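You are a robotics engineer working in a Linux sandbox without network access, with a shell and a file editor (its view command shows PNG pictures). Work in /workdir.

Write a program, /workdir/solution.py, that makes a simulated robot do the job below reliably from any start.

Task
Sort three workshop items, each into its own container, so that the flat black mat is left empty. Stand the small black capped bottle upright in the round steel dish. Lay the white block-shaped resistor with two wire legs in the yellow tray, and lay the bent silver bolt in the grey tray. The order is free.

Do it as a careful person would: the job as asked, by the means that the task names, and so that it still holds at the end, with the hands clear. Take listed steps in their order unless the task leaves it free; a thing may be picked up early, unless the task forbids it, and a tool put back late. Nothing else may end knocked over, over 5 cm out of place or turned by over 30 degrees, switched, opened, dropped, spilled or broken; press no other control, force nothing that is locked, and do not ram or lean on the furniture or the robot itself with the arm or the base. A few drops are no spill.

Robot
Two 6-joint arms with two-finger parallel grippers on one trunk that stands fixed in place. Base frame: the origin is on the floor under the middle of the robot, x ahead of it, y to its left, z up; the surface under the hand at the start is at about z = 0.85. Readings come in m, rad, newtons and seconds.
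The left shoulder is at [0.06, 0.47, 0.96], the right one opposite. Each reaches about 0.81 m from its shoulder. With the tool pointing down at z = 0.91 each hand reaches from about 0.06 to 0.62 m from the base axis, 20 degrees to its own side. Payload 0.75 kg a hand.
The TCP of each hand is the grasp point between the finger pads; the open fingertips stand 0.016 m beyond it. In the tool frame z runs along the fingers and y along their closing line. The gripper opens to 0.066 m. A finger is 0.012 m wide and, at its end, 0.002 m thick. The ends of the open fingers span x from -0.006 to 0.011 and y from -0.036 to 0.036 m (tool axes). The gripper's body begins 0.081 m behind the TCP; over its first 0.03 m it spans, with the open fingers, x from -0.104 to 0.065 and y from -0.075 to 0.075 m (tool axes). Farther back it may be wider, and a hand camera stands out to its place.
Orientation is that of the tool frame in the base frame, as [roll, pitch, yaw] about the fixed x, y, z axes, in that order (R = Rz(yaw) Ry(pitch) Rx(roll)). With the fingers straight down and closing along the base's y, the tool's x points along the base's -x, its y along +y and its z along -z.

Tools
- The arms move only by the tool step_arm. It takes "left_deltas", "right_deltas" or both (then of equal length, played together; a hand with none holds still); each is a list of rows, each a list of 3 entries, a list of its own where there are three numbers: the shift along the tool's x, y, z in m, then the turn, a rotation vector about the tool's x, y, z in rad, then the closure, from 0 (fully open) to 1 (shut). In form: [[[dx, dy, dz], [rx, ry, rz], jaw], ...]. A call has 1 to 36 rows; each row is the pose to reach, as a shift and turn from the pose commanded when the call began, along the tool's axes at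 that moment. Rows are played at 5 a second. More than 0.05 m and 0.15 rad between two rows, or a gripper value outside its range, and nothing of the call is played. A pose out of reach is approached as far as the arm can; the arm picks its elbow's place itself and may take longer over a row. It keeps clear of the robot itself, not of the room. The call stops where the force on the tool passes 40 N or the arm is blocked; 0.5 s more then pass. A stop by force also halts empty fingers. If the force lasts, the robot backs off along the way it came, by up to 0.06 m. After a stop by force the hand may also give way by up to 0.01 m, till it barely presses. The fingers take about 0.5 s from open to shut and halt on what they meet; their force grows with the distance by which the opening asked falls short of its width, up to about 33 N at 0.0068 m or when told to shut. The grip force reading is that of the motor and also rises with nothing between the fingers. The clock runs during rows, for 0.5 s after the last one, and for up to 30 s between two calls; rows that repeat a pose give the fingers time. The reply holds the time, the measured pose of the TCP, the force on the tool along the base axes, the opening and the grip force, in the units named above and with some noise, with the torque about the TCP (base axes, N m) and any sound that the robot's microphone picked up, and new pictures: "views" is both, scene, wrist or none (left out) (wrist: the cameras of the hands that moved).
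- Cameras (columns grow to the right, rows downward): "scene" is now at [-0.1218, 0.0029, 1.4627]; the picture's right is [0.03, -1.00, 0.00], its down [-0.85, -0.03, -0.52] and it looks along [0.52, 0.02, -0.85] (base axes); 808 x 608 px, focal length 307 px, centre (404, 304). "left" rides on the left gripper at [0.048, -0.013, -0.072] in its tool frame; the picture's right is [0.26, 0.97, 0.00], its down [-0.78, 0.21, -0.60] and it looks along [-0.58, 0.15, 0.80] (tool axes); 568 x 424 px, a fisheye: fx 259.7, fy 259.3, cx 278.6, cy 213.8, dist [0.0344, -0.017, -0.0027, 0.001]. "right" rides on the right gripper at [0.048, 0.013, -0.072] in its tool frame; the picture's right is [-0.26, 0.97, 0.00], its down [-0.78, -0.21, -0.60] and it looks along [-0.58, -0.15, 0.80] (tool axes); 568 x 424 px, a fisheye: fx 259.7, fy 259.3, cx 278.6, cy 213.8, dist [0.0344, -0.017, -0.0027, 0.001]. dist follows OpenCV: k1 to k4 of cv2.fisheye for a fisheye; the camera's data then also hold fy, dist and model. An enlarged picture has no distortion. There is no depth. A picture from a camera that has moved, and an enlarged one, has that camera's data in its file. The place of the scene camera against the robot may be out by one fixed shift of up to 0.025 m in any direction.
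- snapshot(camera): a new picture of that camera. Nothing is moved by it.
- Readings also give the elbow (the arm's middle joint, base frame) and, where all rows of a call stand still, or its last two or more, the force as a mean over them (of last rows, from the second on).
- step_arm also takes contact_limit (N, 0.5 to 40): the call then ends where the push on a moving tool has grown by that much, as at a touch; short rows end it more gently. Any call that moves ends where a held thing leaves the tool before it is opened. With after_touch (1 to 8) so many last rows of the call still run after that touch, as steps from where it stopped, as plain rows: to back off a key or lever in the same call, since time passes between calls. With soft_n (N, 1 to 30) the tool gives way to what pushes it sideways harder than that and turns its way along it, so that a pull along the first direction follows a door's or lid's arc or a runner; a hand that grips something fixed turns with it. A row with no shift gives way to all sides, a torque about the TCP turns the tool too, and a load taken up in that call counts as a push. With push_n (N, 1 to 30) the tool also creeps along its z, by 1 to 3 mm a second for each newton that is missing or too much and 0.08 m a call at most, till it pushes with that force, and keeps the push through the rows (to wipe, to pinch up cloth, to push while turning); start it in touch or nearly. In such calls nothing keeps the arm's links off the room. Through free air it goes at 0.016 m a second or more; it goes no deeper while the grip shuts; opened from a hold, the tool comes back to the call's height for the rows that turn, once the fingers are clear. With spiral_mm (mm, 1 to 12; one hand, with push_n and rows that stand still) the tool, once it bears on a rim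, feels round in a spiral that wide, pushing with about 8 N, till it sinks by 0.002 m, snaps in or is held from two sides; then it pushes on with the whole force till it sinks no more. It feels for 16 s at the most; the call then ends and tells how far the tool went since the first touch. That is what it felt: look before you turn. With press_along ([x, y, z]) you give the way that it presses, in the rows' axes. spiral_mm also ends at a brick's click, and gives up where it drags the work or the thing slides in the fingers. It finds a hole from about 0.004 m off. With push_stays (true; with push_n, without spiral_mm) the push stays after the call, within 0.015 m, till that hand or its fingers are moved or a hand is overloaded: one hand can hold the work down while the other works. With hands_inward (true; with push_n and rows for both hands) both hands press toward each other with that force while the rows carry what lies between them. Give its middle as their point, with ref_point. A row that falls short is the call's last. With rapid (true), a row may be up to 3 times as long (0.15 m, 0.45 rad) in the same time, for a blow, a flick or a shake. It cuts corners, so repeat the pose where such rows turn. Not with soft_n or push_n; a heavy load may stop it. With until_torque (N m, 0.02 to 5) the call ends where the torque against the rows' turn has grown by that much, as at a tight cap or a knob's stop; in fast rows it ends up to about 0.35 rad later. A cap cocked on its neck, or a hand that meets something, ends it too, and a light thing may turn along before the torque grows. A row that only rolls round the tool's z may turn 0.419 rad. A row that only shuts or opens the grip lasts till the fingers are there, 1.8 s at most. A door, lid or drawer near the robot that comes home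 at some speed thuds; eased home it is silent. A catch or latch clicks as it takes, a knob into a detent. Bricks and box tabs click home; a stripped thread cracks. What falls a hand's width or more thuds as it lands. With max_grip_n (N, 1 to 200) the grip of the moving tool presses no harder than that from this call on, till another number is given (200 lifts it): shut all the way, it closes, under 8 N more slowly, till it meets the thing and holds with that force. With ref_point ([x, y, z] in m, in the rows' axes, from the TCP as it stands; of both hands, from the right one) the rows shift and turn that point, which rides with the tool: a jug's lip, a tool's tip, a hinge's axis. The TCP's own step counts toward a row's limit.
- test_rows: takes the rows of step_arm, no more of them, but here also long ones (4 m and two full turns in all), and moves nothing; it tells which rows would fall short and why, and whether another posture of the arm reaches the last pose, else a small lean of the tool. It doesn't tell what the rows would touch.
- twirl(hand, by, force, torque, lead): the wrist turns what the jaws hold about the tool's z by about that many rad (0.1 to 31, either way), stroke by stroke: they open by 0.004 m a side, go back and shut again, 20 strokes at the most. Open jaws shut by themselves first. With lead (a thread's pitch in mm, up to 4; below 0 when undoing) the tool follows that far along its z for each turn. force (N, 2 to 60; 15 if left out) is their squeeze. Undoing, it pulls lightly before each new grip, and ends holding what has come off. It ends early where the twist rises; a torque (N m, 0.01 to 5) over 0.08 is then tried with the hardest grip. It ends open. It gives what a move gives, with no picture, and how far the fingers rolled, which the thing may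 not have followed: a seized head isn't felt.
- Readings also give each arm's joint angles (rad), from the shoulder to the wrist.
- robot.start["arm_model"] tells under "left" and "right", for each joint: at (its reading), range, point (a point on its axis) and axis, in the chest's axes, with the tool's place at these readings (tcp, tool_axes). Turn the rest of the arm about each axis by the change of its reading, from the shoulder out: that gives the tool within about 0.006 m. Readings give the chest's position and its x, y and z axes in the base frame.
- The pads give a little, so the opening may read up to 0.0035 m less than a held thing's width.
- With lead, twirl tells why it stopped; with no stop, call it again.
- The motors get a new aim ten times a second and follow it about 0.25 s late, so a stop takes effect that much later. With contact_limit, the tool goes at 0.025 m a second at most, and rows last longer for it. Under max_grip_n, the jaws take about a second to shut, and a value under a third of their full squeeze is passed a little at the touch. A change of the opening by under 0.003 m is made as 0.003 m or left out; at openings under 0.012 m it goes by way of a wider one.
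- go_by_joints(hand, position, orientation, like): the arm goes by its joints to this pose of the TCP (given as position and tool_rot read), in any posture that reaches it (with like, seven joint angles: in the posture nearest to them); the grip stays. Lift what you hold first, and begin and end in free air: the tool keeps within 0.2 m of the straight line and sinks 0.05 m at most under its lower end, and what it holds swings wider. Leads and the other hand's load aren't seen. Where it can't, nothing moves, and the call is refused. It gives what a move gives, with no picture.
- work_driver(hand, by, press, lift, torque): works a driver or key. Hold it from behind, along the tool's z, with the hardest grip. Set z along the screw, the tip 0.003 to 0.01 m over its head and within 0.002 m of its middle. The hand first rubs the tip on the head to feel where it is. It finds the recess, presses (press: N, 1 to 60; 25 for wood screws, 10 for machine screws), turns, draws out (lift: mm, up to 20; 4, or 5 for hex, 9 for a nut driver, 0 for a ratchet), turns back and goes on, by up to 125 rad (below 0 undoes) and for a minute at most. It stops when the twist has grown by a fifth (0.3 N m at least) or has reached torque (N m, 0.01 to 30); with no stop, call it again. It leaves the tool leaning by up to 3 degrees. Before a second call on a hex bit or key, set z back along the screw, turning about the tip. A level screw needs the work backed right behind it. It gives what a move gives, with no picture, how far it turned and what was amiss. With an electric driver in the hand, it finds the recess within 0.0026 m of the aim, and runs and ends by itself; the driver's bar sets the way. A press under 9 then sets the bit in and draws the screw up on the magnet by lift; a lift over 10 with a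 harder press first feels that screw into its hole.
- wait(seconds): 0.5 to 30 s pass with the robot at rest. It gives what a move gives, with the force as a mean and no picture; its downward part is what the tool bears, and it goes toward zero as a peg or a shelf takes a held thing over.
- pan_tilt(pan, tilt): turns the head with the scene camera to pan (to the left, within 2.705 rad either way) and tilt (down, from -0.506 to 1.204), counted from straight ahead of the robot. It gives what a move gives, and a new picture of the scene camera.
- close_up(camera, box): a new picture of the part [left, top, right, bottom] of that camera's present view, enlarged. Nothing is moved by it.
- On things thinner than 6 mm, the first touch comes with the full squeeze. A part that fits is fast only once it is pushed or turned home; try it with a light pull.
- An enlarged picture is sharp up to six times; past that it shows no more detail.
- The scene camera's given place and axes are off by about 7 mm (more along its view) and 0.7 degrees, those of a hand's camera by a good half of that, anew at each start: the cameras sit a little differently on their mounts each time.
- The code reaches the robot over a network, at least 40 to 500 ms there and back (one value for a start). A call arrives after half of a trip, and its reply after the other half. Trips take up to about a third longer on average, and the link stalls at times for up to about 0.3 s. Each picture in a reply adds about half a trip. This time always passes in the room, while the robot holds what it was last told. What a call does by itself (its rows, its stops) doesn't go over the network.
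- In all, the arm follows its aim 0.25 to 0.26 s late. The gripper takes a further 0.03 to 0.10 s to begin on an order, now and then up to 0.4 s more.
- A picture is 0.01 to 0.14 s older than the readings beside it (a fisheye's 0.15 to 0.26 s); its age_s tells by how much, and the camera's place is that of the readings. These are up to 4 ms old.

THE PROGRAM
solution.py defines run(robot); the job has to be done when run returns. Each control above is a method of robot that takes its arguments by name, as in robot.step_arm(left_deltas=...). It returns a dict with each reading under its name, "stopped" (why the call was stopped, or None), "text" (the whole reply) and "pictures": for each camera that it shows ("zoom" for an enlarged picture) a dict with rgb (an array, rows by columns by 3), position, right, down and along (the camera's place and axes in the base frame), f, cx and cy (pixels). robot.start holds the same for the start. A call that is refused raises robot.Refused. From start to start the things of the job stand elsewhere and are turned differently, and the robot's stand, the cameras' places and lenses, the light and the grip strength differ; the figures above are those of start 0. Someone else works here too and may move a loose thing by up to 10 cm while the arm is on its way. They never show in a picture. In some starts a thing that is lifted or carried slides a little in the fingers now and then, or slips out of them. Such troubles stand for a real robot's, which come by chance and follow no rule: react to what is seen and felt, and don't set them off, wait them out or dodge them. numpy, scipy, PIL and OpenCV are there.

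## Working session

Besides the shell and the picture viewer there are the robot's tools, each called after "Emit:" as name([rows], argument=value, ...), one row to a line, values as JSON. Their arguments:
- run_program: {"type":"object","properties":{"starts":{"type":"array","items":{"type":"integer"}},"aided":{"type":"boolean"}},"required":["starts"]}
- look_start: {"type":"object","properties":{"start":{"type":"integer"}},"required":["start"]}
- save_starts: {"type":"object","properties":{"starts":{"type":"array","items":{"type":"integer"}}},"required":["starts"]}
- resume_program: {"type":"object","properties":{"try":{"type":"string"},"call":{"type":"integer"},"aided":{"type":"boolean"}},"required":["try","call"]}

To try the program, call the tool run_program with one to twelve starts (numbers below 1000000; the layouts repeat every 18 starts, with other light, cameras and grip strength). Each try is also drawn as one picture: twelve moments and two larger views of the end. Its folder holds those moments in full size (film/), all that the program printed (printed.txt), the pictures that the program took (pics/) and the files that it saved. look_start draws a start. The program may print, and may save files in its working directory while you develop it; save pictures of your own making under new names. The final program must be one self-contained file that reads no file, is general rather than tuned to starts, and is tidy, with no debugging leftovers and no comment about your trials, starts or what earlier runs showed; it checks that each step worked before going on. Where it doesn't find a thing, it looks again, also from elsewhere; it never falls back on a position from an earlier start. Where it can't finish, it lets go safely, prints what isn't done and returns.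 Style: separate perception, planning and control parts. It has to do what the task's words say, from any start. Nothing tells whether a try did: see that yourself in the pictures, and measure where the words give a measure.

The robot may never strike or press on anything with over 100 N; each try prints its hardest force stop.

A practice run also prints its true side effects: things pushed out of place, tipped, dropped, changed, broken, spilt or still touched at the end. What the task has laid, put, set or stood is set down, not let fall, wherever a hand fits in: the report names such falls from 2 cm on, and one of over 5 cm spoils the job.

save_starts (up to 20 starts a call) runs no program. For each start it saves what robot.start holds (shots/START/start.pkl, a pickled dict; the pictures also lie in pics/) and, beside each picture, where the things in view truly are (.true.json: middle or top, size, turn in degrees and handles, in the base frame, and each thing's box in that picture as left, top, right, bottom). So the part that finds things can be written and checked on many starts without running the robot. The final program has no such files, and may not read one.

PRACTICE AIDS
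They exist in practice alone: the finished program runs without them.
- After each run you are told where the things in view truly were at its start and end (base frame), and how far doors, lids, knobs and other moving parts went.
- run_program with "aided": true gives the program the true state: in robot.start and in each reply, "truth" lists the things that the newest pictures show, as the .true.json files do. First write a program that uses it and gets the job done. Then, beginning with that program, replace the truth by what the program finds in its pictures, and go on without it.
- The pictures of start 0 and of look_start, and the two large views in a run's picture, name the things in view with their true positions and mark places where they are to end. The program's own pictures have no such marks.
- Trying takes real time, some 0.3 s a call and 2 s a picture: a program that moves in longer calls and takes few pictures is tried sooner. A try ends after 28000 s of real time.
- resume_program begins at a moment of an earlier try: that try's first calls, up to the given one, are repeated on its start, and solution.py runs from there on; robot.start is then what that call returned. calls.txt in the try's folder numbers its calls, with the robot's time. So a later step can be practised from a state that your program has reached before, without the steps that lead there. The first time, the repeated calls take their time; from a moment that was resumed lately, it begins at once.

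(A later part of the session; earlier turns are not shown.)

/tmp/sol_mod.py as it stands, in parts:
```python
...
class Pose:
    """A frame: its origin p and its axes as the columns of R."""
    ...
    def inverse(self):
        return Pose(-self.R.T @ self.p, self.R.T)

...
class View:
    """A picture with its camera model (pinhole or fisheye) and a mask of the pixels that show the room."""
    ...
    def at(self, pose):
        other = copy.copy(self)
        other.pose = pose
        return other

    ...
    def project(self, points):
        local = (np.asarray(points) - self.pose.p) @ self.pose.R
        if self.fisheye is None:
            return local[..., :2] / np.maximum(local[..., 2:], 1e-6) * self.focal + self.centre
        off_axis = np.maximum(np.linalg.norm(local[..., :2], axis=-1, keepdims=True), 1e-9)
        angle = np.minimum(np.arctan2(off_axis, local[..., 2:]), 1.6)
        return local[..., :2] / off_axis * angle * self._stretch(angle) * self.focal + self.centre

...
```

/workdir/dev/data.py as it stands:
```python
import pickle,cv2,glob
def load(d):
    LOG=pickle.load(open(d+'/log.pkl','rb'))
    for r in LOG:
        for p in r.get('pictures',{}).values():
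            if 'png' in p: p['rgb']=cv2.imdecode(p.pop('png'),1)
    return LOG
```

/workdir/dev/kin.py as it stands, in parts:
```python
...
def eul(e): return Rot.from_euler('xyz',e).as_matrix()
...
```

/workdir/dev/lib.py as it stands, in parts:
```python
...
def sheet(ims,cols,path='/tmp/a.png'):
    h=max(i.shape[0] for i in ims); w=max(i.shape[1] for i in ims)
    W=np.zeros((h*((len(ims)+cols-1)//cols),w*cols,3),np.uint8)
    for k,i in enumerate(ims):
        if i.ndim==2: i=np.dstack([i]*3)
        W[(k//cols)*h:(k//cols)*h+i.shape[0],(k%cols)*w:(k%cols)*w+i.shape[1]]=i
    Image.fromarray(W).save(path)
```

```bash
cd /workdir && cat dev/t2.py dev/t5.py dev/t6.py dev/t7.py && head -c 1500 runs/004_start20/calls.txt; python -c "
import pickle
s=pickle.load(open('shots/0/start.pkl','rb'))
print(s.keys()); print(s['arm_model']); print({k:(v if k!='rgb' else v.shape) for k,v in s['pictures']['left'].items()})
"; cat shots/0/pics/000_scene.true.json | head -c 3000
```

```text
from lib import *
ims=[]
for d in sorted(glob.glob('../runs/004*')):
    LOG=load(d); T=truth(LOG); t0=time.time()
    v0=stitch([View(r['pictures']['zoom']) for r in LOG if r.get('tag')=='tile'])
    m=find(v0,MAT,(0.38,0,0.85),(0.22,0.55))
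    v=true_head_view(v0,m.pose)
    o=d[-7:]+f' dz {(v.pose.p-v0.pose.p)[2]*1e3:.1f} rot {np.degrees(turn_vector(v.pose.R@v0.pose.R.T))}'; S=[];A=[];B=[]
    for n,sh in(('new carbon filter',MAT),('dish',DISH),('parts tray',YELLOW_TRAY),('scrap tray',GREY_TRAY)):
        s=find(v,sh,(0.38,0,0.85),(0.22,0.55)); S.append(s); A.append(s.pose.p[:2]); B.append(tpos(T[n])[:2])
    A=np.array(A)@[1,1j];B=np.array(B)@[1,1j]; k=np.vdot(B-B.mean(),A-A.mean())/np.vdot(B-B.mean(),B-B.mean())
    o+=f' scale {abs(k):.4f} yaw {np.degrees(np.angle(k)):.2f}'
    def tru(n):
        z=(tpos(T[n])[:2]@[1,1j]-B.mean())*k+A.mean(); return np.array([z.real,z.imag])
    c=S[0].pose.p+[0,0,0.009]
    for n,sh in(('flux bottle',STANDING_BOTTLE),('power resistor',RESISTOR),('bent bolt',BOLT)):
        S.append(find(v,sh,c,0.09))
    for n,s in zip(['new carbon filter','dish','parts tray','scrap tray','flux bottle','power resistor','bent bolt'],S):
        o+=f" | {s.score:.2f} {((s.pose.p[:2]-tru(n))*1e3).round(1)} {np.degrees(wrap(s.pose.yaw-np.angle(k)-np.radians(T[n]['yaw']),np.pi/2)) if s.shape.period else 0:.1f}"
    print(o)
    if d[-2:] in('30','35'): ims+=[crop(v,S,c+[0.01,0,0.01],280,260,2),crop(v,S,S[1].pose.p+[0,0,.02],373,346,1.5),crop(v,S,S[2].pose.p,280,260,2)]
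sheet(ims,3)
from lib import *
from kin import eul
MO=pickle.load(open('/tmp/mounts.pkl','rb'))
for d in sorted(glob.glob('../runs/004*'))[int(sys.argv[1]):int(sys.argv[2])]:
    LOG=load(d); T=truth(LOG)
    v0=stitch([View(r['pictures']['zoom']) for r in LOG if r.get('tag')=='tile'])
    v=true_head_view(v0,find(v0,MAT,(0.38,0,0.85),(0.22,0.55)).pose); B=BenchMap(v); print(d)
    for i,r in enumerate(LOG):
        if 'cmd' not in r or not r.get('pictures'): continue
        h=r['cmd'][0]; tool=Pose(np.array(r[h+'_position']),eul(r[h+'_tool_rot'])); t0=time.time()
        w=View(r['pictures'][h]).at(tool@MO[d,h]); w2=B.place(w,(0.02,0.07))
        if w2 is None: print(i,h,r['cmd'][3],'FAIL',B.agreeing); continue
        tt=w2.pose@MO[d,h].inverse()
        print(i,h[0],r['cmd'][3][:6].ljust(6),'z%.3f'%tool.p[2],'n',B.agreeing,'dp',((tt.p-tool.p)*1e3).round(1),'dR',np.degrees(turn_vector(tt.R@tool.R.T)),'dRtool',np.degrees(turn_vector(tool.R.T@tt.R)),'%.1fs'%(time.time()-t0))
from lib import *
from kin import eul
MO=pickle.load(open('/tmp/mounts.pkl','rb'))
ims=[];ims2=[]
for d in sorted(glob.glob('../runs/004*')):
    LOG=load(d); T=truth(LOG)
    v0=stitch([View(r['pictures']['zoom']) for r in LOG if r.get('tag')=='tile'])
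    v=true_head_view(v0,find(v0,MAT,(0.38,0,0.85),(0.22,0.55)).pose); B=BenchMap(v)
    A=np.array([find(v,sh,(0.38,0,0.85),(0.22,0.55)).pose.p[:2] for sh in(DISH,YELLOW_TRAY,GREY_TRAY)])@[1,1j]
    Bt=np.array([tpos(T[n])[:2] for n in('dish','parts tray','scrap tray')])@[1,1j]; k=np.vdot(Bt-Bt.mean(),A-A.mean())/np.vdot(Bt-Bt.mean(),Bt-Bt.mean())
    def tru(n):
        z=(tpos(T[n])[:2]@[1,1j]-Bt.mean())*k+A.mean(); return Pose.flat(z.real,z.imag,0.859,np.radians(T[n]['yaw'])+np.angle(k))
    r=LOG[49]; h='right'; tool=Pose(np.array(r[h+'_position']),eul(r[h+'_tool_rot']))
    w=B.place(View(r['pictures'][h]).at(tool@MO[d,h]),(0.02,0.07))
    for n,out in(('bent bolt',ims),('power resistor',ims2)):
        P=tru(n); row=[]
        for vv in(w,v):
            g=Grid((0,0),(0.026,0.045) if n=='bent bolt' else (0.04,0.012),0.00025,0.0045)
            im=vv.at(P.inverse()@vv.pose).from_above(g)[0].astype(np.uint8)
            for a in np.arange(-0.04,0.041,0.01):
                for b in np.arange(-0.04,0.041,0.01):
                    cv2.circle(im,tuple(np.rint(g.to_pixels([a,b])).astype(int).tolist()),2 if abs(a)+abs(b)<1e-6 else 0,(0,255,0),2)
            row.append(im if n=='bent bolt' else im.transpose(1,0,2))
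        out.append(np.vstack(row))
sheet([np.vstack([a,np.pad(b,((0,0),(0,a.shape[1]-b.shape[1]),(0,0)))]) for a,b in zip(ims,ims2)][:4],4)
from lib import *
from kin import *
# joint lag against direction of motion and gravity lever
rows=[]
for d in sorted(glob.glob('../runs/004*')):
    LOG=pickle.load(open(d+'/log.pkl','rb')); s=LOG[0]
    for h in('left','right'):
        K=Kin(s,h); prev=None; ok=False
        for r in LOG:
            if 'cmd' not in r or r['cmd'][0]!=h: continue
            _,p,R,tag=r['cmd']; q=np.array(r[h+'_joint angles'])[ACT]
            qm,_=K.ik(np.array(r[h+'_position']),eul(r[h+'_tool_rot']),q); qc,e=K.ik(p,R,q)
            if tag=='joints': ok=True
            if e>1e-3 or qc[2]<0.4 or r['stopped'] or abs(qc-qm)[[0,5]].max()>0.02: ok=False
            if ok and prev is not None:
                pp,RR,J=K.fk(q,True); W=pp-0.2*RR[:,2]; el=np.array(r[h+'_elbow']); sh=K.pt[1]
                rows.append((d[-2:]+h[0],qc-qm,q-prev,np.hypot(*(W-sh)[:2]),np.hypot(*(W-el)[:2]),tag))
            prev=q
pickle.dump(rows,open('/tmp/lag.pkl','wb'))
L=np.array([r[1] for r in rows]);D=np.array([r[2] for r in rows]);X=np.array([r[3] for r in rows]); ID=np.array([r[0] for r in rows]); tag=np.array([r[5] for r in rows])
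for j in range(6):
    for sg in(1,-1):
        m=(sg*D[:,j]>0.008)&(abs(D[:,j])<0.3); A=np.c_[np.ones(m.sum()),X[m]-0.45]; c=np.linalg.lstsq(A,L[m,j],rcond=None)[0]
        res=L[m,j]-A@c
        print(j,sg,m.sum(),(c*1e3).round(1),'sd %.1f'%(res.std()*1e3),'per arm',[round(res[ID[m]==i].mean()*1e3) for i in sorted(set(ID[m]))])
    m=abs(D[:,j])<0.003; print('   stuck range',np.percentile(L[m,j],[2,50,98])*1e3)
1 1.4 s step_arm
2 5.6 s step_arm
3 6.5 s go_by_joints
4 7.7 s step_arm
5 10.5 s step_arm
6 11.4 s go_by_joints
7 12.7 s pan_tilt
8 12.8 s close_up
9 13.0 s close_up
10 13.1 s close_up
11 16.4 s step_arm
12 16.6 s close_up
13 18.2 s step_arm
14 18.4 s close_up
15 20.8 s step_arm
16 22.4 s step_arm
17 24.3 s step_arm
18 25.6 s step_arm
19 26.8 s step_arm
20 28.0 s step_arm
21 29.6 s step_arm
22 32.0 s step_arm
23 33.6 s step_arm
24 35.3 s step_arm
25 36.6 s step_arm
26 37.8 s step_arm
27 39.0 s step_arm
28 40.5 s step_arm
29 45.5 s step_arm
30 47.6 s step_arm
31 47.7 s close_up
32 49.6 s step_arm
33 49.8 s close_up
34 52.6 s step_arm
35 54.6 s step_arm
36 56.5 s step_arm
37 57.8 s step_arm
38 59.0 s step_arm
39 60.2 s step_arm
40 62.0 s step_arm
41 64.0 s step_arm
42 66.0 s step_arm
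43 67.9 s step_arm
44 69.2 s step_arm
45 70.4 s step_arm
46 71.6 s step_arm
47 73.4 s step_arm
48 77.6 s step_arm
49 79.2 s step_arm
50 80.9 s step_arm
51 82.2 s step_arm
52 83.3 s step_arm
53 84.5 s step_arm
54 86.0 s step_arm
55 90.3 s step_arm
dict_keys(['stopped', 'text', 'time_s', 'left_position', 'left_tool_rot', 'left_wrist_force', 'left_ft_torque', 'left_opening', 'left_grip_force', 'left_joint angles', 'left_elbow', 'right_position', 'right_tool_rot', 'right_wrist_force', 'right_ft_torque', 'right_opening', 'right_grip_force', 'right_joint angles', 'right_elbow', 'chest position', 'chest axes', 'head pan, tilt', 'pictures', 'arm_model'])
{'left': {'at': [0.67649, -0.00175, 0.0, 1.55003, -0.00105, 1.6057, 0.67474], 'range': [[-3.05433, 3.05433], [-1.81514, 1.22173], [0.0, 0.0], [0.03491, 3.10669], [-3.05433, 3.05433], [-1.8326, 2.19911], [-3.05433, 3.05433]], 'point': [[0.06, 0.47, -0.048], [0.06, 0.47, 0.0], [0.06, 0.47, 0.0], [0.106, 0.4331, 0.3001], [0.2619, 0.3079, 0.3046], [0.3399, 0.2453, 0.3069], [0.339, 0.2462, 0.2021]], 'axis': [[0.0, 0.0, -1.0], [0.626, 0.7798, 0.0], [0.0, 0.0, 0.0], [0.626, 0.7798, 0.0], [-0.7796, 0.6259, -0.0226], [0.626, 0.7798, 0.0011], [0.009, -0.0086, 0.9999]], 'slides': [False, False, False, False, False, False, False], 'tcp': [0.3382, 0.247, 0.1072], 'tool_axes': [[-1.0, 0.0008, 0.0082], [0.0008, 1.0, 0.0086], [-0.0082, 0.0086, -0.9999]]}, 'right': {'at': [1.07512, 0.44366, 0.0, 0.9266, 0.00122, 1.78652, 1.0732], 'range': [[-3.05433, 3.05433], [-1.81514, 1.22173], [0.0, 0.0], [0.03491, 3.10669], [-3.05433, 3.05433], [-1.8326, 2.19911], [-3.05433, 3.05433]], 'point': [[0.06, -0.47, -0.0481], [0.06, -0.47, 0.0], [0.06, -0.47, 0.0], [0.1468, -0.3094, 0.2454], [0.24, -0.137, 0.2852], [0.2866, -0.0508, 0.3051], [0.2858, -0.0521, 0.2004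]], 'axis': [[0.0, 0.0, 1.0], [-0.8797, 0.4756, 0.0], [0.0, 0.0, 0.0], [-0.8797, 0.4756, 0.0], [0.4661, 0.862, 0.1991], [-0.8798, 0.4754, 0.0013], [-0.0084, -0.0129, -0.9999]], 'slides': [False, False, False, False, False, False, False], 'tcp': [0.285, -0.0534, 0.1054], 'tool_axes': [[-1.0, -0.0013, 0.0076], [-0.0014, 0.9999, -0.0129], [-0.0076, -0.0129, -0.9999]]}}
{'position': array([0.2902, 0.2334, 1.1411]), 'right': array([-0.2553,  0.9668,  0.0092]), 'down': array([0.781 , 0.2005, 0.5914]), 'along': array([ 0.5699,  0.1582, -0.8063]), 'f': 259.7, 'cx': 278.6, 'cy': 213.8, 'fy': 259.3, 'dist': array([ 0.0344, -0.017 , -0.0027,  0.001 ]), 'model': 'fisheye', 'age_s': 0.193, 'rgb': (424, 568, 3)}
{"time_s": 0.0, "things": [{"name": "flux bottle", "centre": [0.4, 0.18, 0.887], "size": [0.036, 0.036, 0.056], "yaw": -90.0, "tilt": 0, "foot_top_z": [0.859, 0.914], "box": [322, 231, 340, 252]}, {"name": "dish", "top": [0.361, 0.398, 0.864], "size": [0.094, 0.094], "yaw": -83.0}, {"name": "power resistor", "centre": [0.325, 0.175, 0.863], "size": [0.065, 0.009, 0.009], "yaw": -90.0, "tilt": 0, "foot_top_z": [0.859, 0.868], "box": [319, 267, 337, 272]}, {"name": "parts tray", "top": [0.414, -0.067, 0.852], "size": [0.092, 0.062], "yaw": -87.0}, {"name": "bent bolt", "centre": [0.388, 0.115, 0.863], "size": [0.038, 0.075, 0.011], "yaw": 81.0, "tilt": 0, "foot_top_z": [0.857, 0.868], "box": [350, 239, 365, 261]}, {"name": "scrap tray", "top": [0.273, -0.112, 0.852], "size": [0.092, 0.062], "yaw": -31.0}, {"name": "flux bottle cap", "centre": [0.4, 0.18, 0.911], "size": [0.028, 0.027, 0.014], "yaw": -90.0, "tilt": 0, "foot_top_z": [0.904, 0.918], "box": [322, 226, 335, 238]}, {"name": "scrap tray", "centre": [0.273, -0.112, 0.86], "size": [0.1, 0.07, 0.02], "yaw": -31.0, "tilt":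 0, "foot_top_z": [0.85, 0.87], "box": [428, 269, 475, 317]}, {"name": "new carbon filter", "centre": [0.36, 0.15, 0.854], "size": [0.118, 0.14, 0.009], "yaw": -90.0, "tilt": 0, "foot_top_z": [0.85, 0.859], "box": [313, 238, 369, 286]}, {"name": "capacitor", "centre": [0.4, -0.04, 0.857], "size": [0.032, 0.01, 0.01], "yaw": -95.0, "tilt": 2, "foot_top_z": [0.852, 0.862], "box": [414, 248, 427, 252]}, {"name": "ribbon cable", "centre": [0.51, 0.212, 0.911], "moves": "turns", "axis": [0.16, -0.02, 0.99], "pivot": [0.521, 0.209, 0.913], "now": -0.0, "shut_open": [0.0, 40.0]}, {"name": "brass standoff", "centre": [0.399, -0.092, 0.854], "size": [0.021, 0.006, 0.005], "yaw": -67.0, "tilt": 0, "foot_top_z": [0.852, 0.857]}, {"name": "ribbon cable", "centre": [0.469, 0.25, 0.866], "moves": "turns", "axis": [0.72, 0.7, 0.0], "pivot": [0.502, 0.218, 0.907], "now": -0.0, "shut_open": [0.0, 40.0], "box": [302, 203, 322, 234]}, {"name": "parts tray", "centre": [0.414, -0.067, 0.86], "size": [0.1, 0.07, 0.02], "yaw": -87.0, "tilt": 0, "foot_top_z": [0.85, 0.87], "box": [411, 232, 453, 258]}, {"name": "capacitor", "centre": [0.428, -0.036, 0.857], "size": [0.032, 0.01, 0.01], "yaw": -82.0, "tilt": 2, "foot_top_z": [0.852, 0.862]}, {"name": "control knob", "centre": [0.43, -0.094, 0.86], "size": [0.015, 0.015, 0.016], "yaw": -87.0, "tilt": 0, "foot_top_z": [0.852, 0.868], "box": [439, 237, 445, 245]}]}
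```

View /workdir/runs/004_start20/film.png

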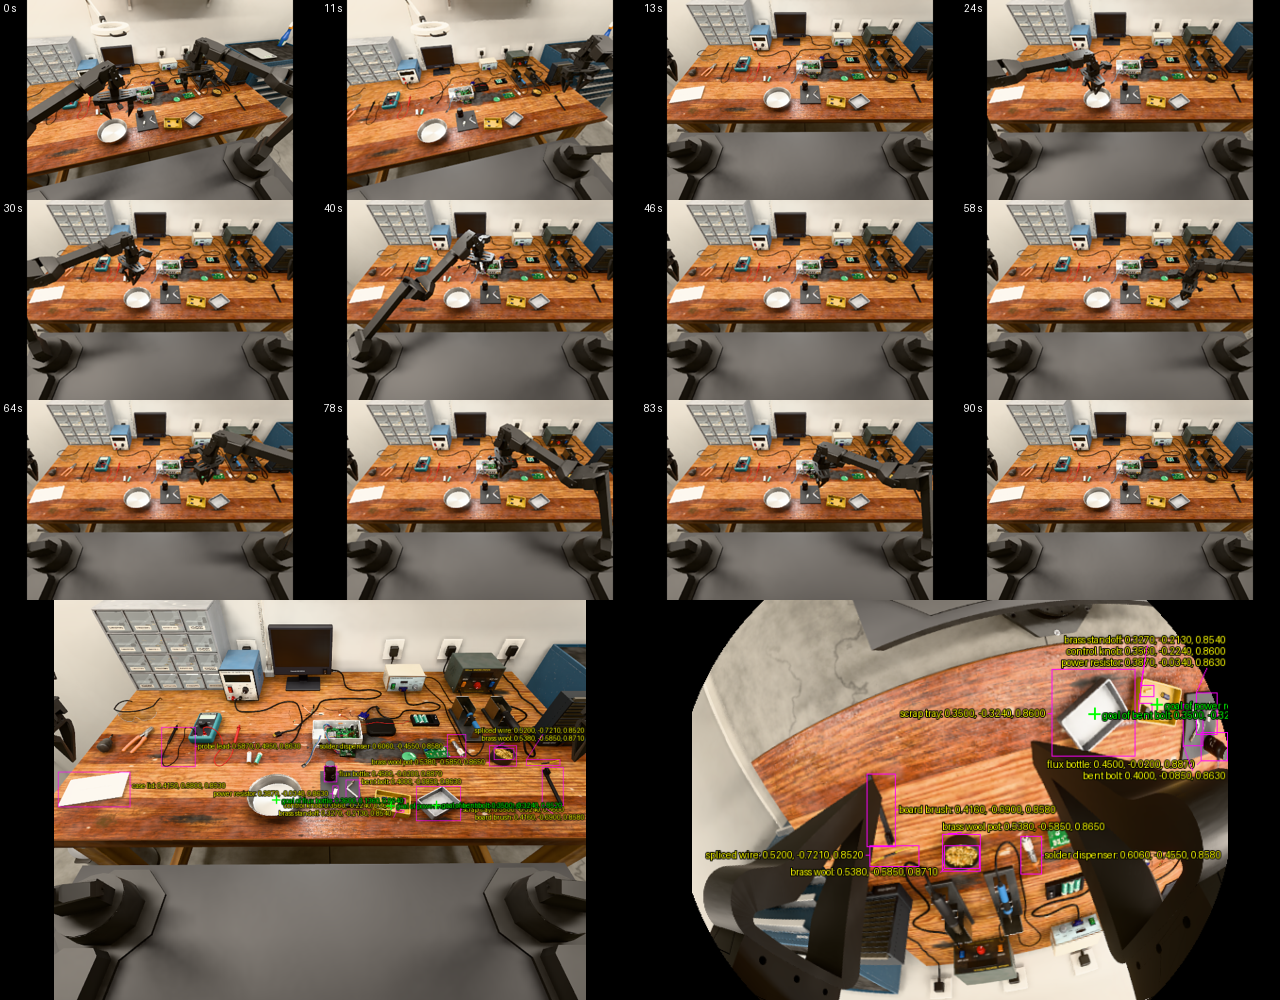

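```bash
cd /workdir && cat tab.py; python - <<'E'
import json,glob,numpy as np
for k in range(18):
    T={}
    for f in sorted(glob.glob(f'shots/{k}/pics/*.true.json')):
        for t in json.load(open(f))['things']:
            if 'centre' in t or t['name'] not in T: T[t['name']]=t
    o=f'{k:2d} '
    for n in ['new carbon filter','flux bottle','dish','power resistor','parts tray','bent bolt','scrap tray']:
        t=T.get(n)
        if t is None: o+='| ?'; continue
        p=np.array(t.get('centre',t.get('top')))
        o+=f"|{n[:6]} {p[0]:.3f} {p[1]:+.3f} y{t['yaw']:+4.0f} L{np.hypot(p[0]-.06,p[1]-.47):.2f} R{np.hypot(p[0]-.06,p[1]+.47):.2f}"[7:] 
    print(o)
E
```

```text
import pickle, json, sys
for i in range(18):
    s=pickle.load(open(f'shots/{i}/start.pkl','rb'))
    th={}
    for c in ['scene','left','right']:
        for t in json.load(open(f'shots/{i}/pics/000_{c}.true.json'))['things']:
            key=t['name']+('_top' if 'top' in t else '')
            th.setdefault(key,t)
    print('---',i,'L',s['left_position'],s['left_tool_rot'],'R',s['right_position'],s['right_tool_rot'],s['head pan, tilt'], s['pictures']['scene']['position'], s['pictures']['scene']['f'], s['chest position'])
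    for k in ['new carbon filter','flux bottle','flux bottle cap','power resistor','bent bolt','dish_top','dish','parts tray','scrap tray']:
        if k in th:
            t=th[k]; print('   ',k,t.get('centre',t.get('top')),t['size'],t['yaw'],t.get('tilt'),t.get('foot_top_z'))
    print('    others',[k for k in th if k not in ['new carbon filter','flux bottle','flux bottle cap','power resistor','bent bolt','dish_top','dish','parts tray','scrap tray']])
 0  0.360 +0.150 y -90 L0.44 R0.69 0.400 +0.180 y -90 L0.45 R0.73.361 +0.398 y -83 L0.31 R0.92 0.325 +0.175 y -90 L0.40 R0.70 0.414 -0.067 y -87 L0.64 R0.54 0.388 +0.115 y +81 L0.48 R0.67 0.273 -0.112 y -31 L0.62 R0.42
 1  0.360 +0.000 y -90 L0.56 R0.56 0.400 +0.030 y -90 L0.56 R0.60.338 +0.227 y -79 L0.37 R0.75 0.309 -0.025 y +78 L0.55 R0.51 0.397 -0.223 y-103 L0.77 R0.42 0.384 -0.030 y+109 L0.60 R0.55 0.294 -0.272 y +92 L0.78 R0.31
 2  0.410 -0.050 y -90 L0.63 R0.55 0.450 -0.020 y -90 L0.63 R0.60.360 +0.136 y +40 L0.45 R0.68 0.387 -0.034 y+164 L0.60 R0.54 0.348 -0.193 y-104 L0.72 R0.40 0.400 -0.085 y -90 L0.65 R0.51 0.350 -0.324 y -60 L0.85 R0.32
 3  0.410 +0.100 y -90 L0.51 R0.67 0.450 +0.130 y -90 L0.52 R0.72.391 +0.340 y +92 L0.36 R0.88 0.367 +0.135 y -81 L0.45 R0.68 0.459 -0.018 y  +7 L0.63 R0.60 0.400 +0.065 y -90 L0.53 R0.63 0.329 -0.090 y -25 L0.62 R0.47
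 4  0.460 -0.050 y -90 L0.66 R0.58 0.500 -0.020 y -90 L0.66 R0.63.427 +0.204 y -87 L0.45 R0.77 0.425 -0.025 y -90 L0.62 R0.58 0.502 -0.242 y +82 L0.84 R0.50 0.450 -0.085 y -90 L0.68 R0.55 0.390 -0.306 y -62 L0.84 R0.37
 5  0.360 +0.050 y -90 L0.52 R0.60 0.400 +0.080 y -90 L0.52 R0.65.311 +0.338 y +88 L0.28 R0.85 0.312 +0.078 y -33 L0.47 R0.60 0.434 -0.072 y+173 L0.66 R0.55 0.350 +0.015 y -90 L0.54 R0.57 0.287 -0.092 y+102 L0.61 R0.44
 6  0.460 -0.050 y -90 L0.66 R0.58 0.500 -0.020 y -90 L0.66 R0.63.438 +0.215 y+158 L0.46 R0.78 0.397 -0.017 y+100 L0.59 R0.56 0.510 -0.230 y -90 L0.83 R0.51 0.450 -0.085 y -90 L0.68 R0.55 0.403 -0.301 y -15 L0.84 R0.38
 7 | ? 0.450 +0.180 y -90 L0.49 R0.76.320 +0.400 y+176 L0.27 R0.91 0.354 +0.164 y -63 L0.42 R0.70 0.411 +0.012 y +78 L0.58 R0.60 0.441 +0.116 y -76 L0.52 R0.70 0.290 +0.022 y+158 L0.50 R0.54
 8  0.360 +0.150 y -90 L0.44 R0.69 0.400 +0.180 y -90 L0.45 R0.73.288 +0.382 y +99 L0.24 R0.88 0.325 +0.175 y -90 L0.40 R0.70 0.338 -0.153 y -43 L0.68 R0.42 0.350 +0.115 y -90 L0.46 R0.65 0.374 -0.010 y-118 L0.57 R0.56
 9  0.410 +0.050 y -90 L0.55 R0.63 0.450 +0.080 y -90 L0.55 R0.67.344 +0.213 y-166 L0.38 R0.74 0.384 +0.087 y+139 L0.50 R0.64 0.461 -0.187 y +95 L0.77 R0.49 0.400 +0.015 y -90 L0.57 R0.59 0.305 -0.232 y -34 L0.74 R0.34
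10  0.360 -0.050 y -90 L0.60 R0.52 0.400 -0.020 y -90 L0.60 R0.56.298 +0.195 y+147 L0.36 R0.71 0.325 -0.025 y -90 L0.56 R0.52 0.413 -0.210 y +92 L0.77 R0.44 0.350 -0.085 y -90 L0.63 R0.48 0.350 -0.348 y -96 L0.87 R0.31
11  0.360 -0.050 y -90 L0.60 R0.52 0.400 -0.020 y -90 L0.60 R0.56.299 +0.181 y -22 L0.38 R0.69 0.320 -0.020 y -53 L0.55 R0.52 0.395 -0.190 y +81 L0.74 R0.44 0.350 -0.085 y -90 L0.63 R0.48 0.378 -0.328 y +29 L0.86 R0.35
12  0.360 -0.050 y -90 L0.60 R0.52 0.400 -0.020 y -90 L0.60 R0.56.309 +0.121 y -93 L0.43 R0.64 0.330 -0.021 y-131 L0.56 R0.52 0.416 -0.178 y -13 L0.74 R0.46 0.350 -0.085 y -90 L0.63 R0.48 0.274 -0.293 y  -4 L0.79 R0.28
13  0.410 +0.000 y -90 L0.59 R0.59 0.450 +0.030 y -90 L0.59 R0.63.377 +0.162 y  +6 L0.44 R0.71 0.370 +0.029 y-137 L0.54 R0.59 0.358 -0.149 y +14 L0.69 R0.44 0.400 -0.035 y -90 L0.61 R0.55 0.313 -0.264 y-152 L0.78 R0.33
14  0.460 +0.000 y -90 L0.62 R0.62 0.500 +0.030 y -90 L0.62 R0.67.407 +0.280 y +32 L0.40 R0.83 0.413 -0.015 y +68 L0.60 R0.58 0.463 -0.122 y+170 L0.72 R0.53 0.485 -0.025 y -86 L0.65 R0.62 0.379 -0.233 y -26 L0.77 R0.40
15  0.460 -0.050 y -90 L0.66 R0.58 0.500 -0.020 y -90 L0.66 R0.63.378 +0.112 y  -5 L0.48 R0.66 0.414 -0.030 y-152 L0.61 R0.56 0.503 -0.181 y -80 L0.79 R0.53 0.450 -0.085 y -90 L0.68 R0.55 0.384 -0.299 y-126 L0.83 R0.37
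16  0.410 -0.050 y -90 L0.63 R0.55 0.450 -0.020 y -90 L0.63 R0.60.411 +0.232 y -88 L0.42 R0.78 0.383 -0.029 y  +0 L0.59 R0.55 0.460 -0.230 y -90 L0.81 R0.47 0.400 -0.085 y -90 L0.65 R0.51 0.348 -0.342 y-178 L0.86 R0.32
17  0.360 -0.050 y -90 L0.60 R0.52 0.400 -0.020 y -90 L0.60 R0.56.299 +0.215 y -34 L0.35 R0.73 0.325 -0.025 y -90 L0.56 R0.52 0.396 -0.311 y-168 L0.85 R0.37 0.350 -0.085 y -90 L0.63 R0.48 0.235 -0.331 y+167 L0.82 R0.22
```

```bash
cd /workdir/dev && python t6.py && python t7.py
```

```text
0 1 47 [ 1.9 -5.9] sd 2.7 per arm [0, 1, 0, 1, -1, 0, -2, 1, 1, 0, 2, 0, 1, -3]
0 -1 23 [-2.6 -9. ] sd 2.0 per arm [0, 0, 1, -3, 0, -3, 1, -1, 1, 2, 0, -1]
   stuck range [-4.92  0.91  7.48]
1 1 72 [ -4.7 -41.1] sd 2.9 per arm [-1, 1, 0, -3, -2, -1, 0, 0, 0, 1, 0, 1, 2, 1]
1 -1 31 [-38.6 -81.2] sd 3.3 per arm [1, -1, -2, -3, -2, -2, 4, 0, -1, 3, -2, 1]
   stuck range [-39.78 -13.91   3.94]
2 1 73 [ 0.3 17.5] sd 5.6 per arm [1, -3, 1, 5, 0, 0, 0, 2, 4, 3, -6, -7, 2]
2 -1 80 [-14.9   4. ] sd 4.8 per arm [0, -1, 2, 2, 2, -2, 1, -1, 2, 0, 6, -1, -3, -3]
   stuck range [-17.55  -7.33  -1.07]
3 1 1 [ 0.7 -0.2] sd 0.0 per arm [0]
3 -1 11 [-187.2 -785.9] sd 1.6 per arm [1, -1, -3, 0, 1, 0, -1, -2, 0, 1, 4]
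   stuck range [-3.52 -0.37  2.85]
4 1 77 [ 3.2 -8.4] sd 4.3 per arm [0, 0, 1, -1, -1, 0, 1, -1, -3, -1, -1, 5, 3, -1]
4 -1 80 [-3.4 -3.2] sd 4.0 per arm [1, 3, -3, -1, 2, 8, 2, 0, -1, -2, -1, 3, 2, -3]
   stuck range [-6.31 -1.34  8.97]
5 1 35 [ 2.  -6.6] sd 3.1 per arm [-1, 2, -4, 2, 0, -2, -5, 0, 2, 0, 4, -4, -3, 0]
5 -1 25 [ -3.7 -21.5] sd 2.5 per arm [0, -1, -1, -1, 1, -6, 2, -1, 2, -2, -1, 1]
   stuck range [-6.84  0.32  8.84]
```

View /tmp/a.png

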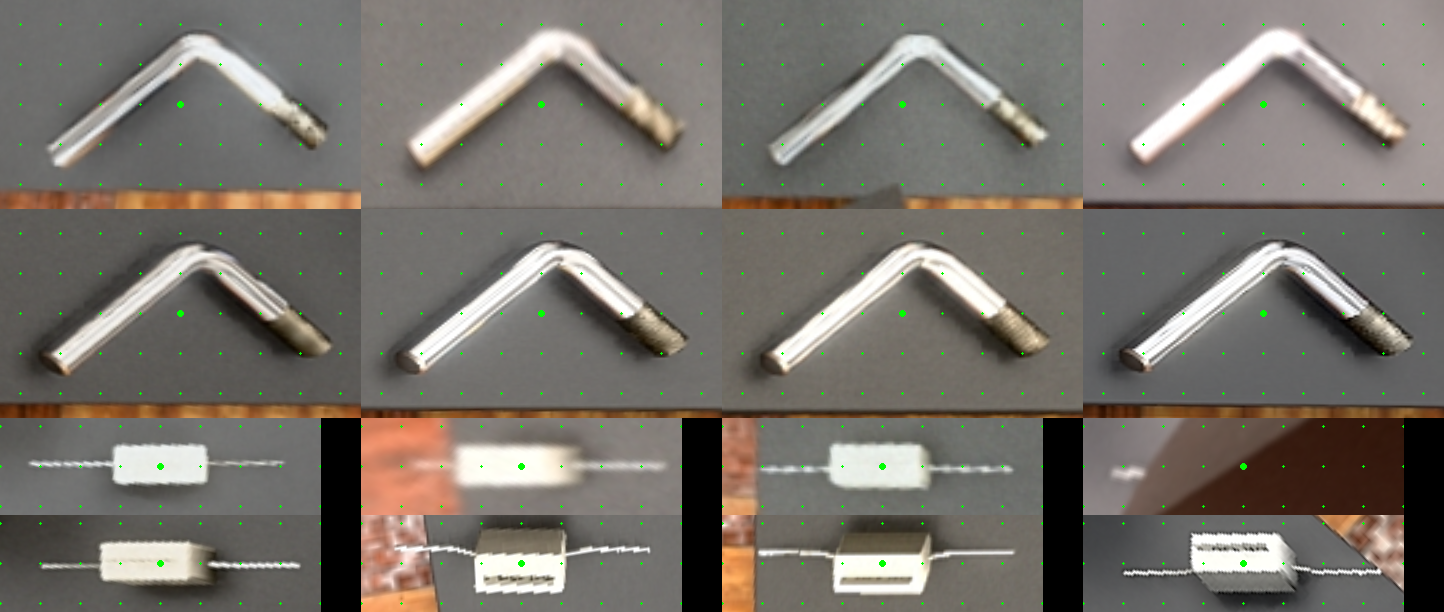

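```bash
cd /workdir/dev && cat > t8.py <<'E'
from lib import *
from kin import eul
MO=pickle.load(open('/tmp/mounts.pkl','rb'))
ims=[]
def hull(op):
    F=np.array([[-1.5,-0.3,16],[9,-0.3,16],[-1.5,2.2,16],[9,2.2,16],[-11.5,2.4,-12],[14.5,2.4,-12],[-11.5,15,-12],[14.5,15,-12],[-32,5,-60],[25,5,-60],[-32,40,-60],[25,40,-60]])*1e-3
    return [(F+[0,op/2,0])*[1,s,1] for s in(-1,1)]
d='../runs/004_start21'
LOG=load(d)
for i,r in enumerate(LOG):
    if r.get('tag')=='fingzoom':
        p=r['pictures']['zoom']; q=LOG[i-1]['pictures'][r['hand']]
        print(r['hand'],p['along'],q['along'],p['position'],q['position'],p['f'],p['cx'],p['cy'],p.get('dist'))
for i in (11,17,31,49):
    r=LOG[i]; h=r['cmd'][0]; v=View(r['pictures'][h]); tool=Pose(np.array(r[h+'_position']),eul(r[h+'_tool_rot']))
    print((tool.inverse()@v.pose).p*1e3,MO[d,h].p*1e3,r[h+'_opening'])
    v=v.at(MO[d,h]); im=v.rgb.copy()
    for F in hull(r[h+'_opening']):
        P=np.vstack([a+np.linspace(0,1,12)[:,None]*(b-a) for a,b in itertools.combinations(F,2)])
        cv2.polylines(im,[cv2.convexHull(np.rint(v.project(P)).astype(np.int32))],True,(0,255,0),1)
    ims.append(im)
sheet(ims,2)
E
python t8.py
```

```text
left [ 0.56  0.15 -0.81] [ 0.56  0.15 -0.81] [0.34 0.43 1.12] [0.34 0.43 1.12] 481.8 280.2 345.8 None
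left [ 0.56  0.15 -0.81] [ 0.56  0.15 -0.81] [0.34 0.43 1.12] [0.34 0.43 1.12] 481.8 280.2 345.8 None
right [ 0.57 -0.16 -0.81] [ 0.57 -0.16 -0.81] [ 0.28 -0.18  1.12] [ 0.28 -0.18  1.12] 481.8 280.2 345.8 None
right [ 0.57 -0.16 -0.81] [ 0.57 -0.16 -0.81] [ 0.28 -0.18  1.12] [ 0.28 -0.18  1.12] 481.8 280.2 345.8 None
[ 48.11 -12.79 -73.33] [ 51.47 -18.21 -73.43] 0.0661
[ 48.13 -12.67 -73.09] [ 51.47 -18.21 -73.43] 0.0331Traceback (most recent call last):
  File "/workdir/dev/t8.py", line 15, in <module>
    r=LOG[i]; h=r['cmd'][0]; v=View(r['pictures'][h]); tool=Pose(np.array(r[h+'_position']),eul(r[h+'_tool_rot']))
                ~^^^^^^^
KeyError: 'cmd'
```

View /tmp/a.png

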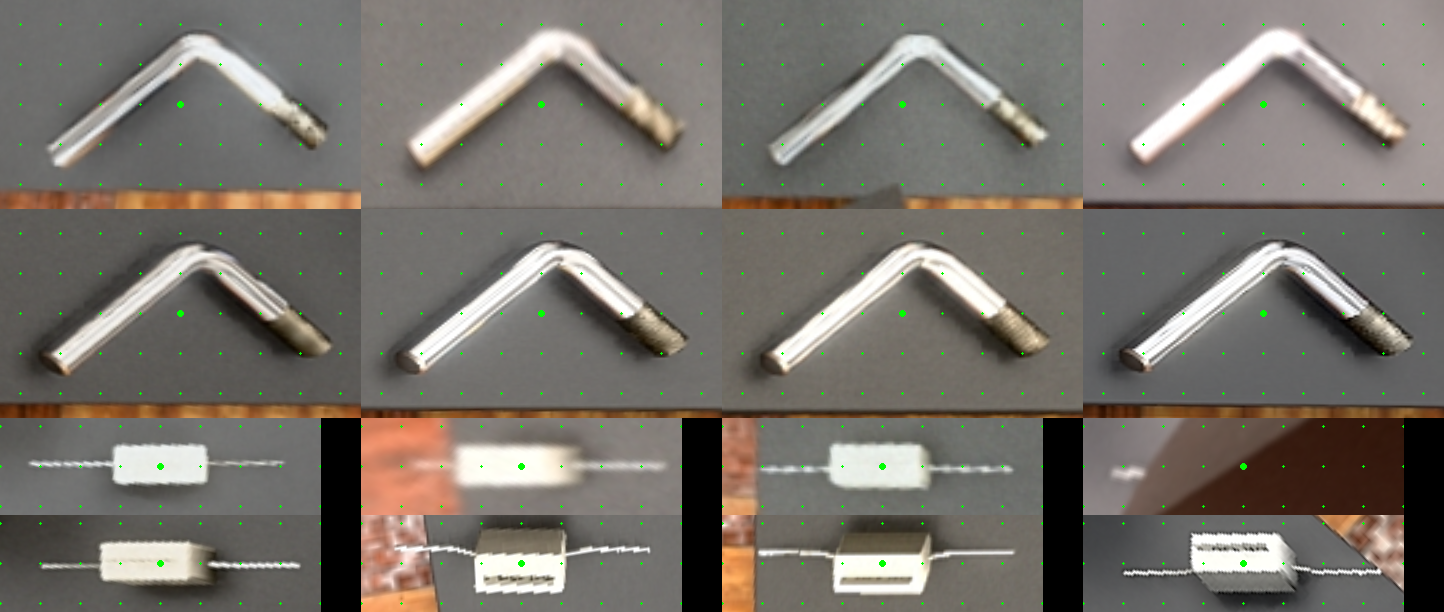

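```bash
cd /workdir/dev && sed -i 's/for i in (11,17,31,49):/for i in [k for k,r in enumerate(LOG) if "cmd" in r and r.get("pictures")][0::4]:/' t8.py && python t8.py | tail -4
```

```text
[ 48.11 -12.79 -73.33] [ 51.47 -18.21 -73.43] 0.0661
[ 47.98 -12.65 -73.33] [ 51.47 -18.21 -73.43] 0.0331
[ 48.53  13.89 -72.14] [ 51.62  12.3  -74.84] 0.0327
[ 47.4   12.8  -71.89] [ 51.62  12.3  -74.84] 0.0327
```

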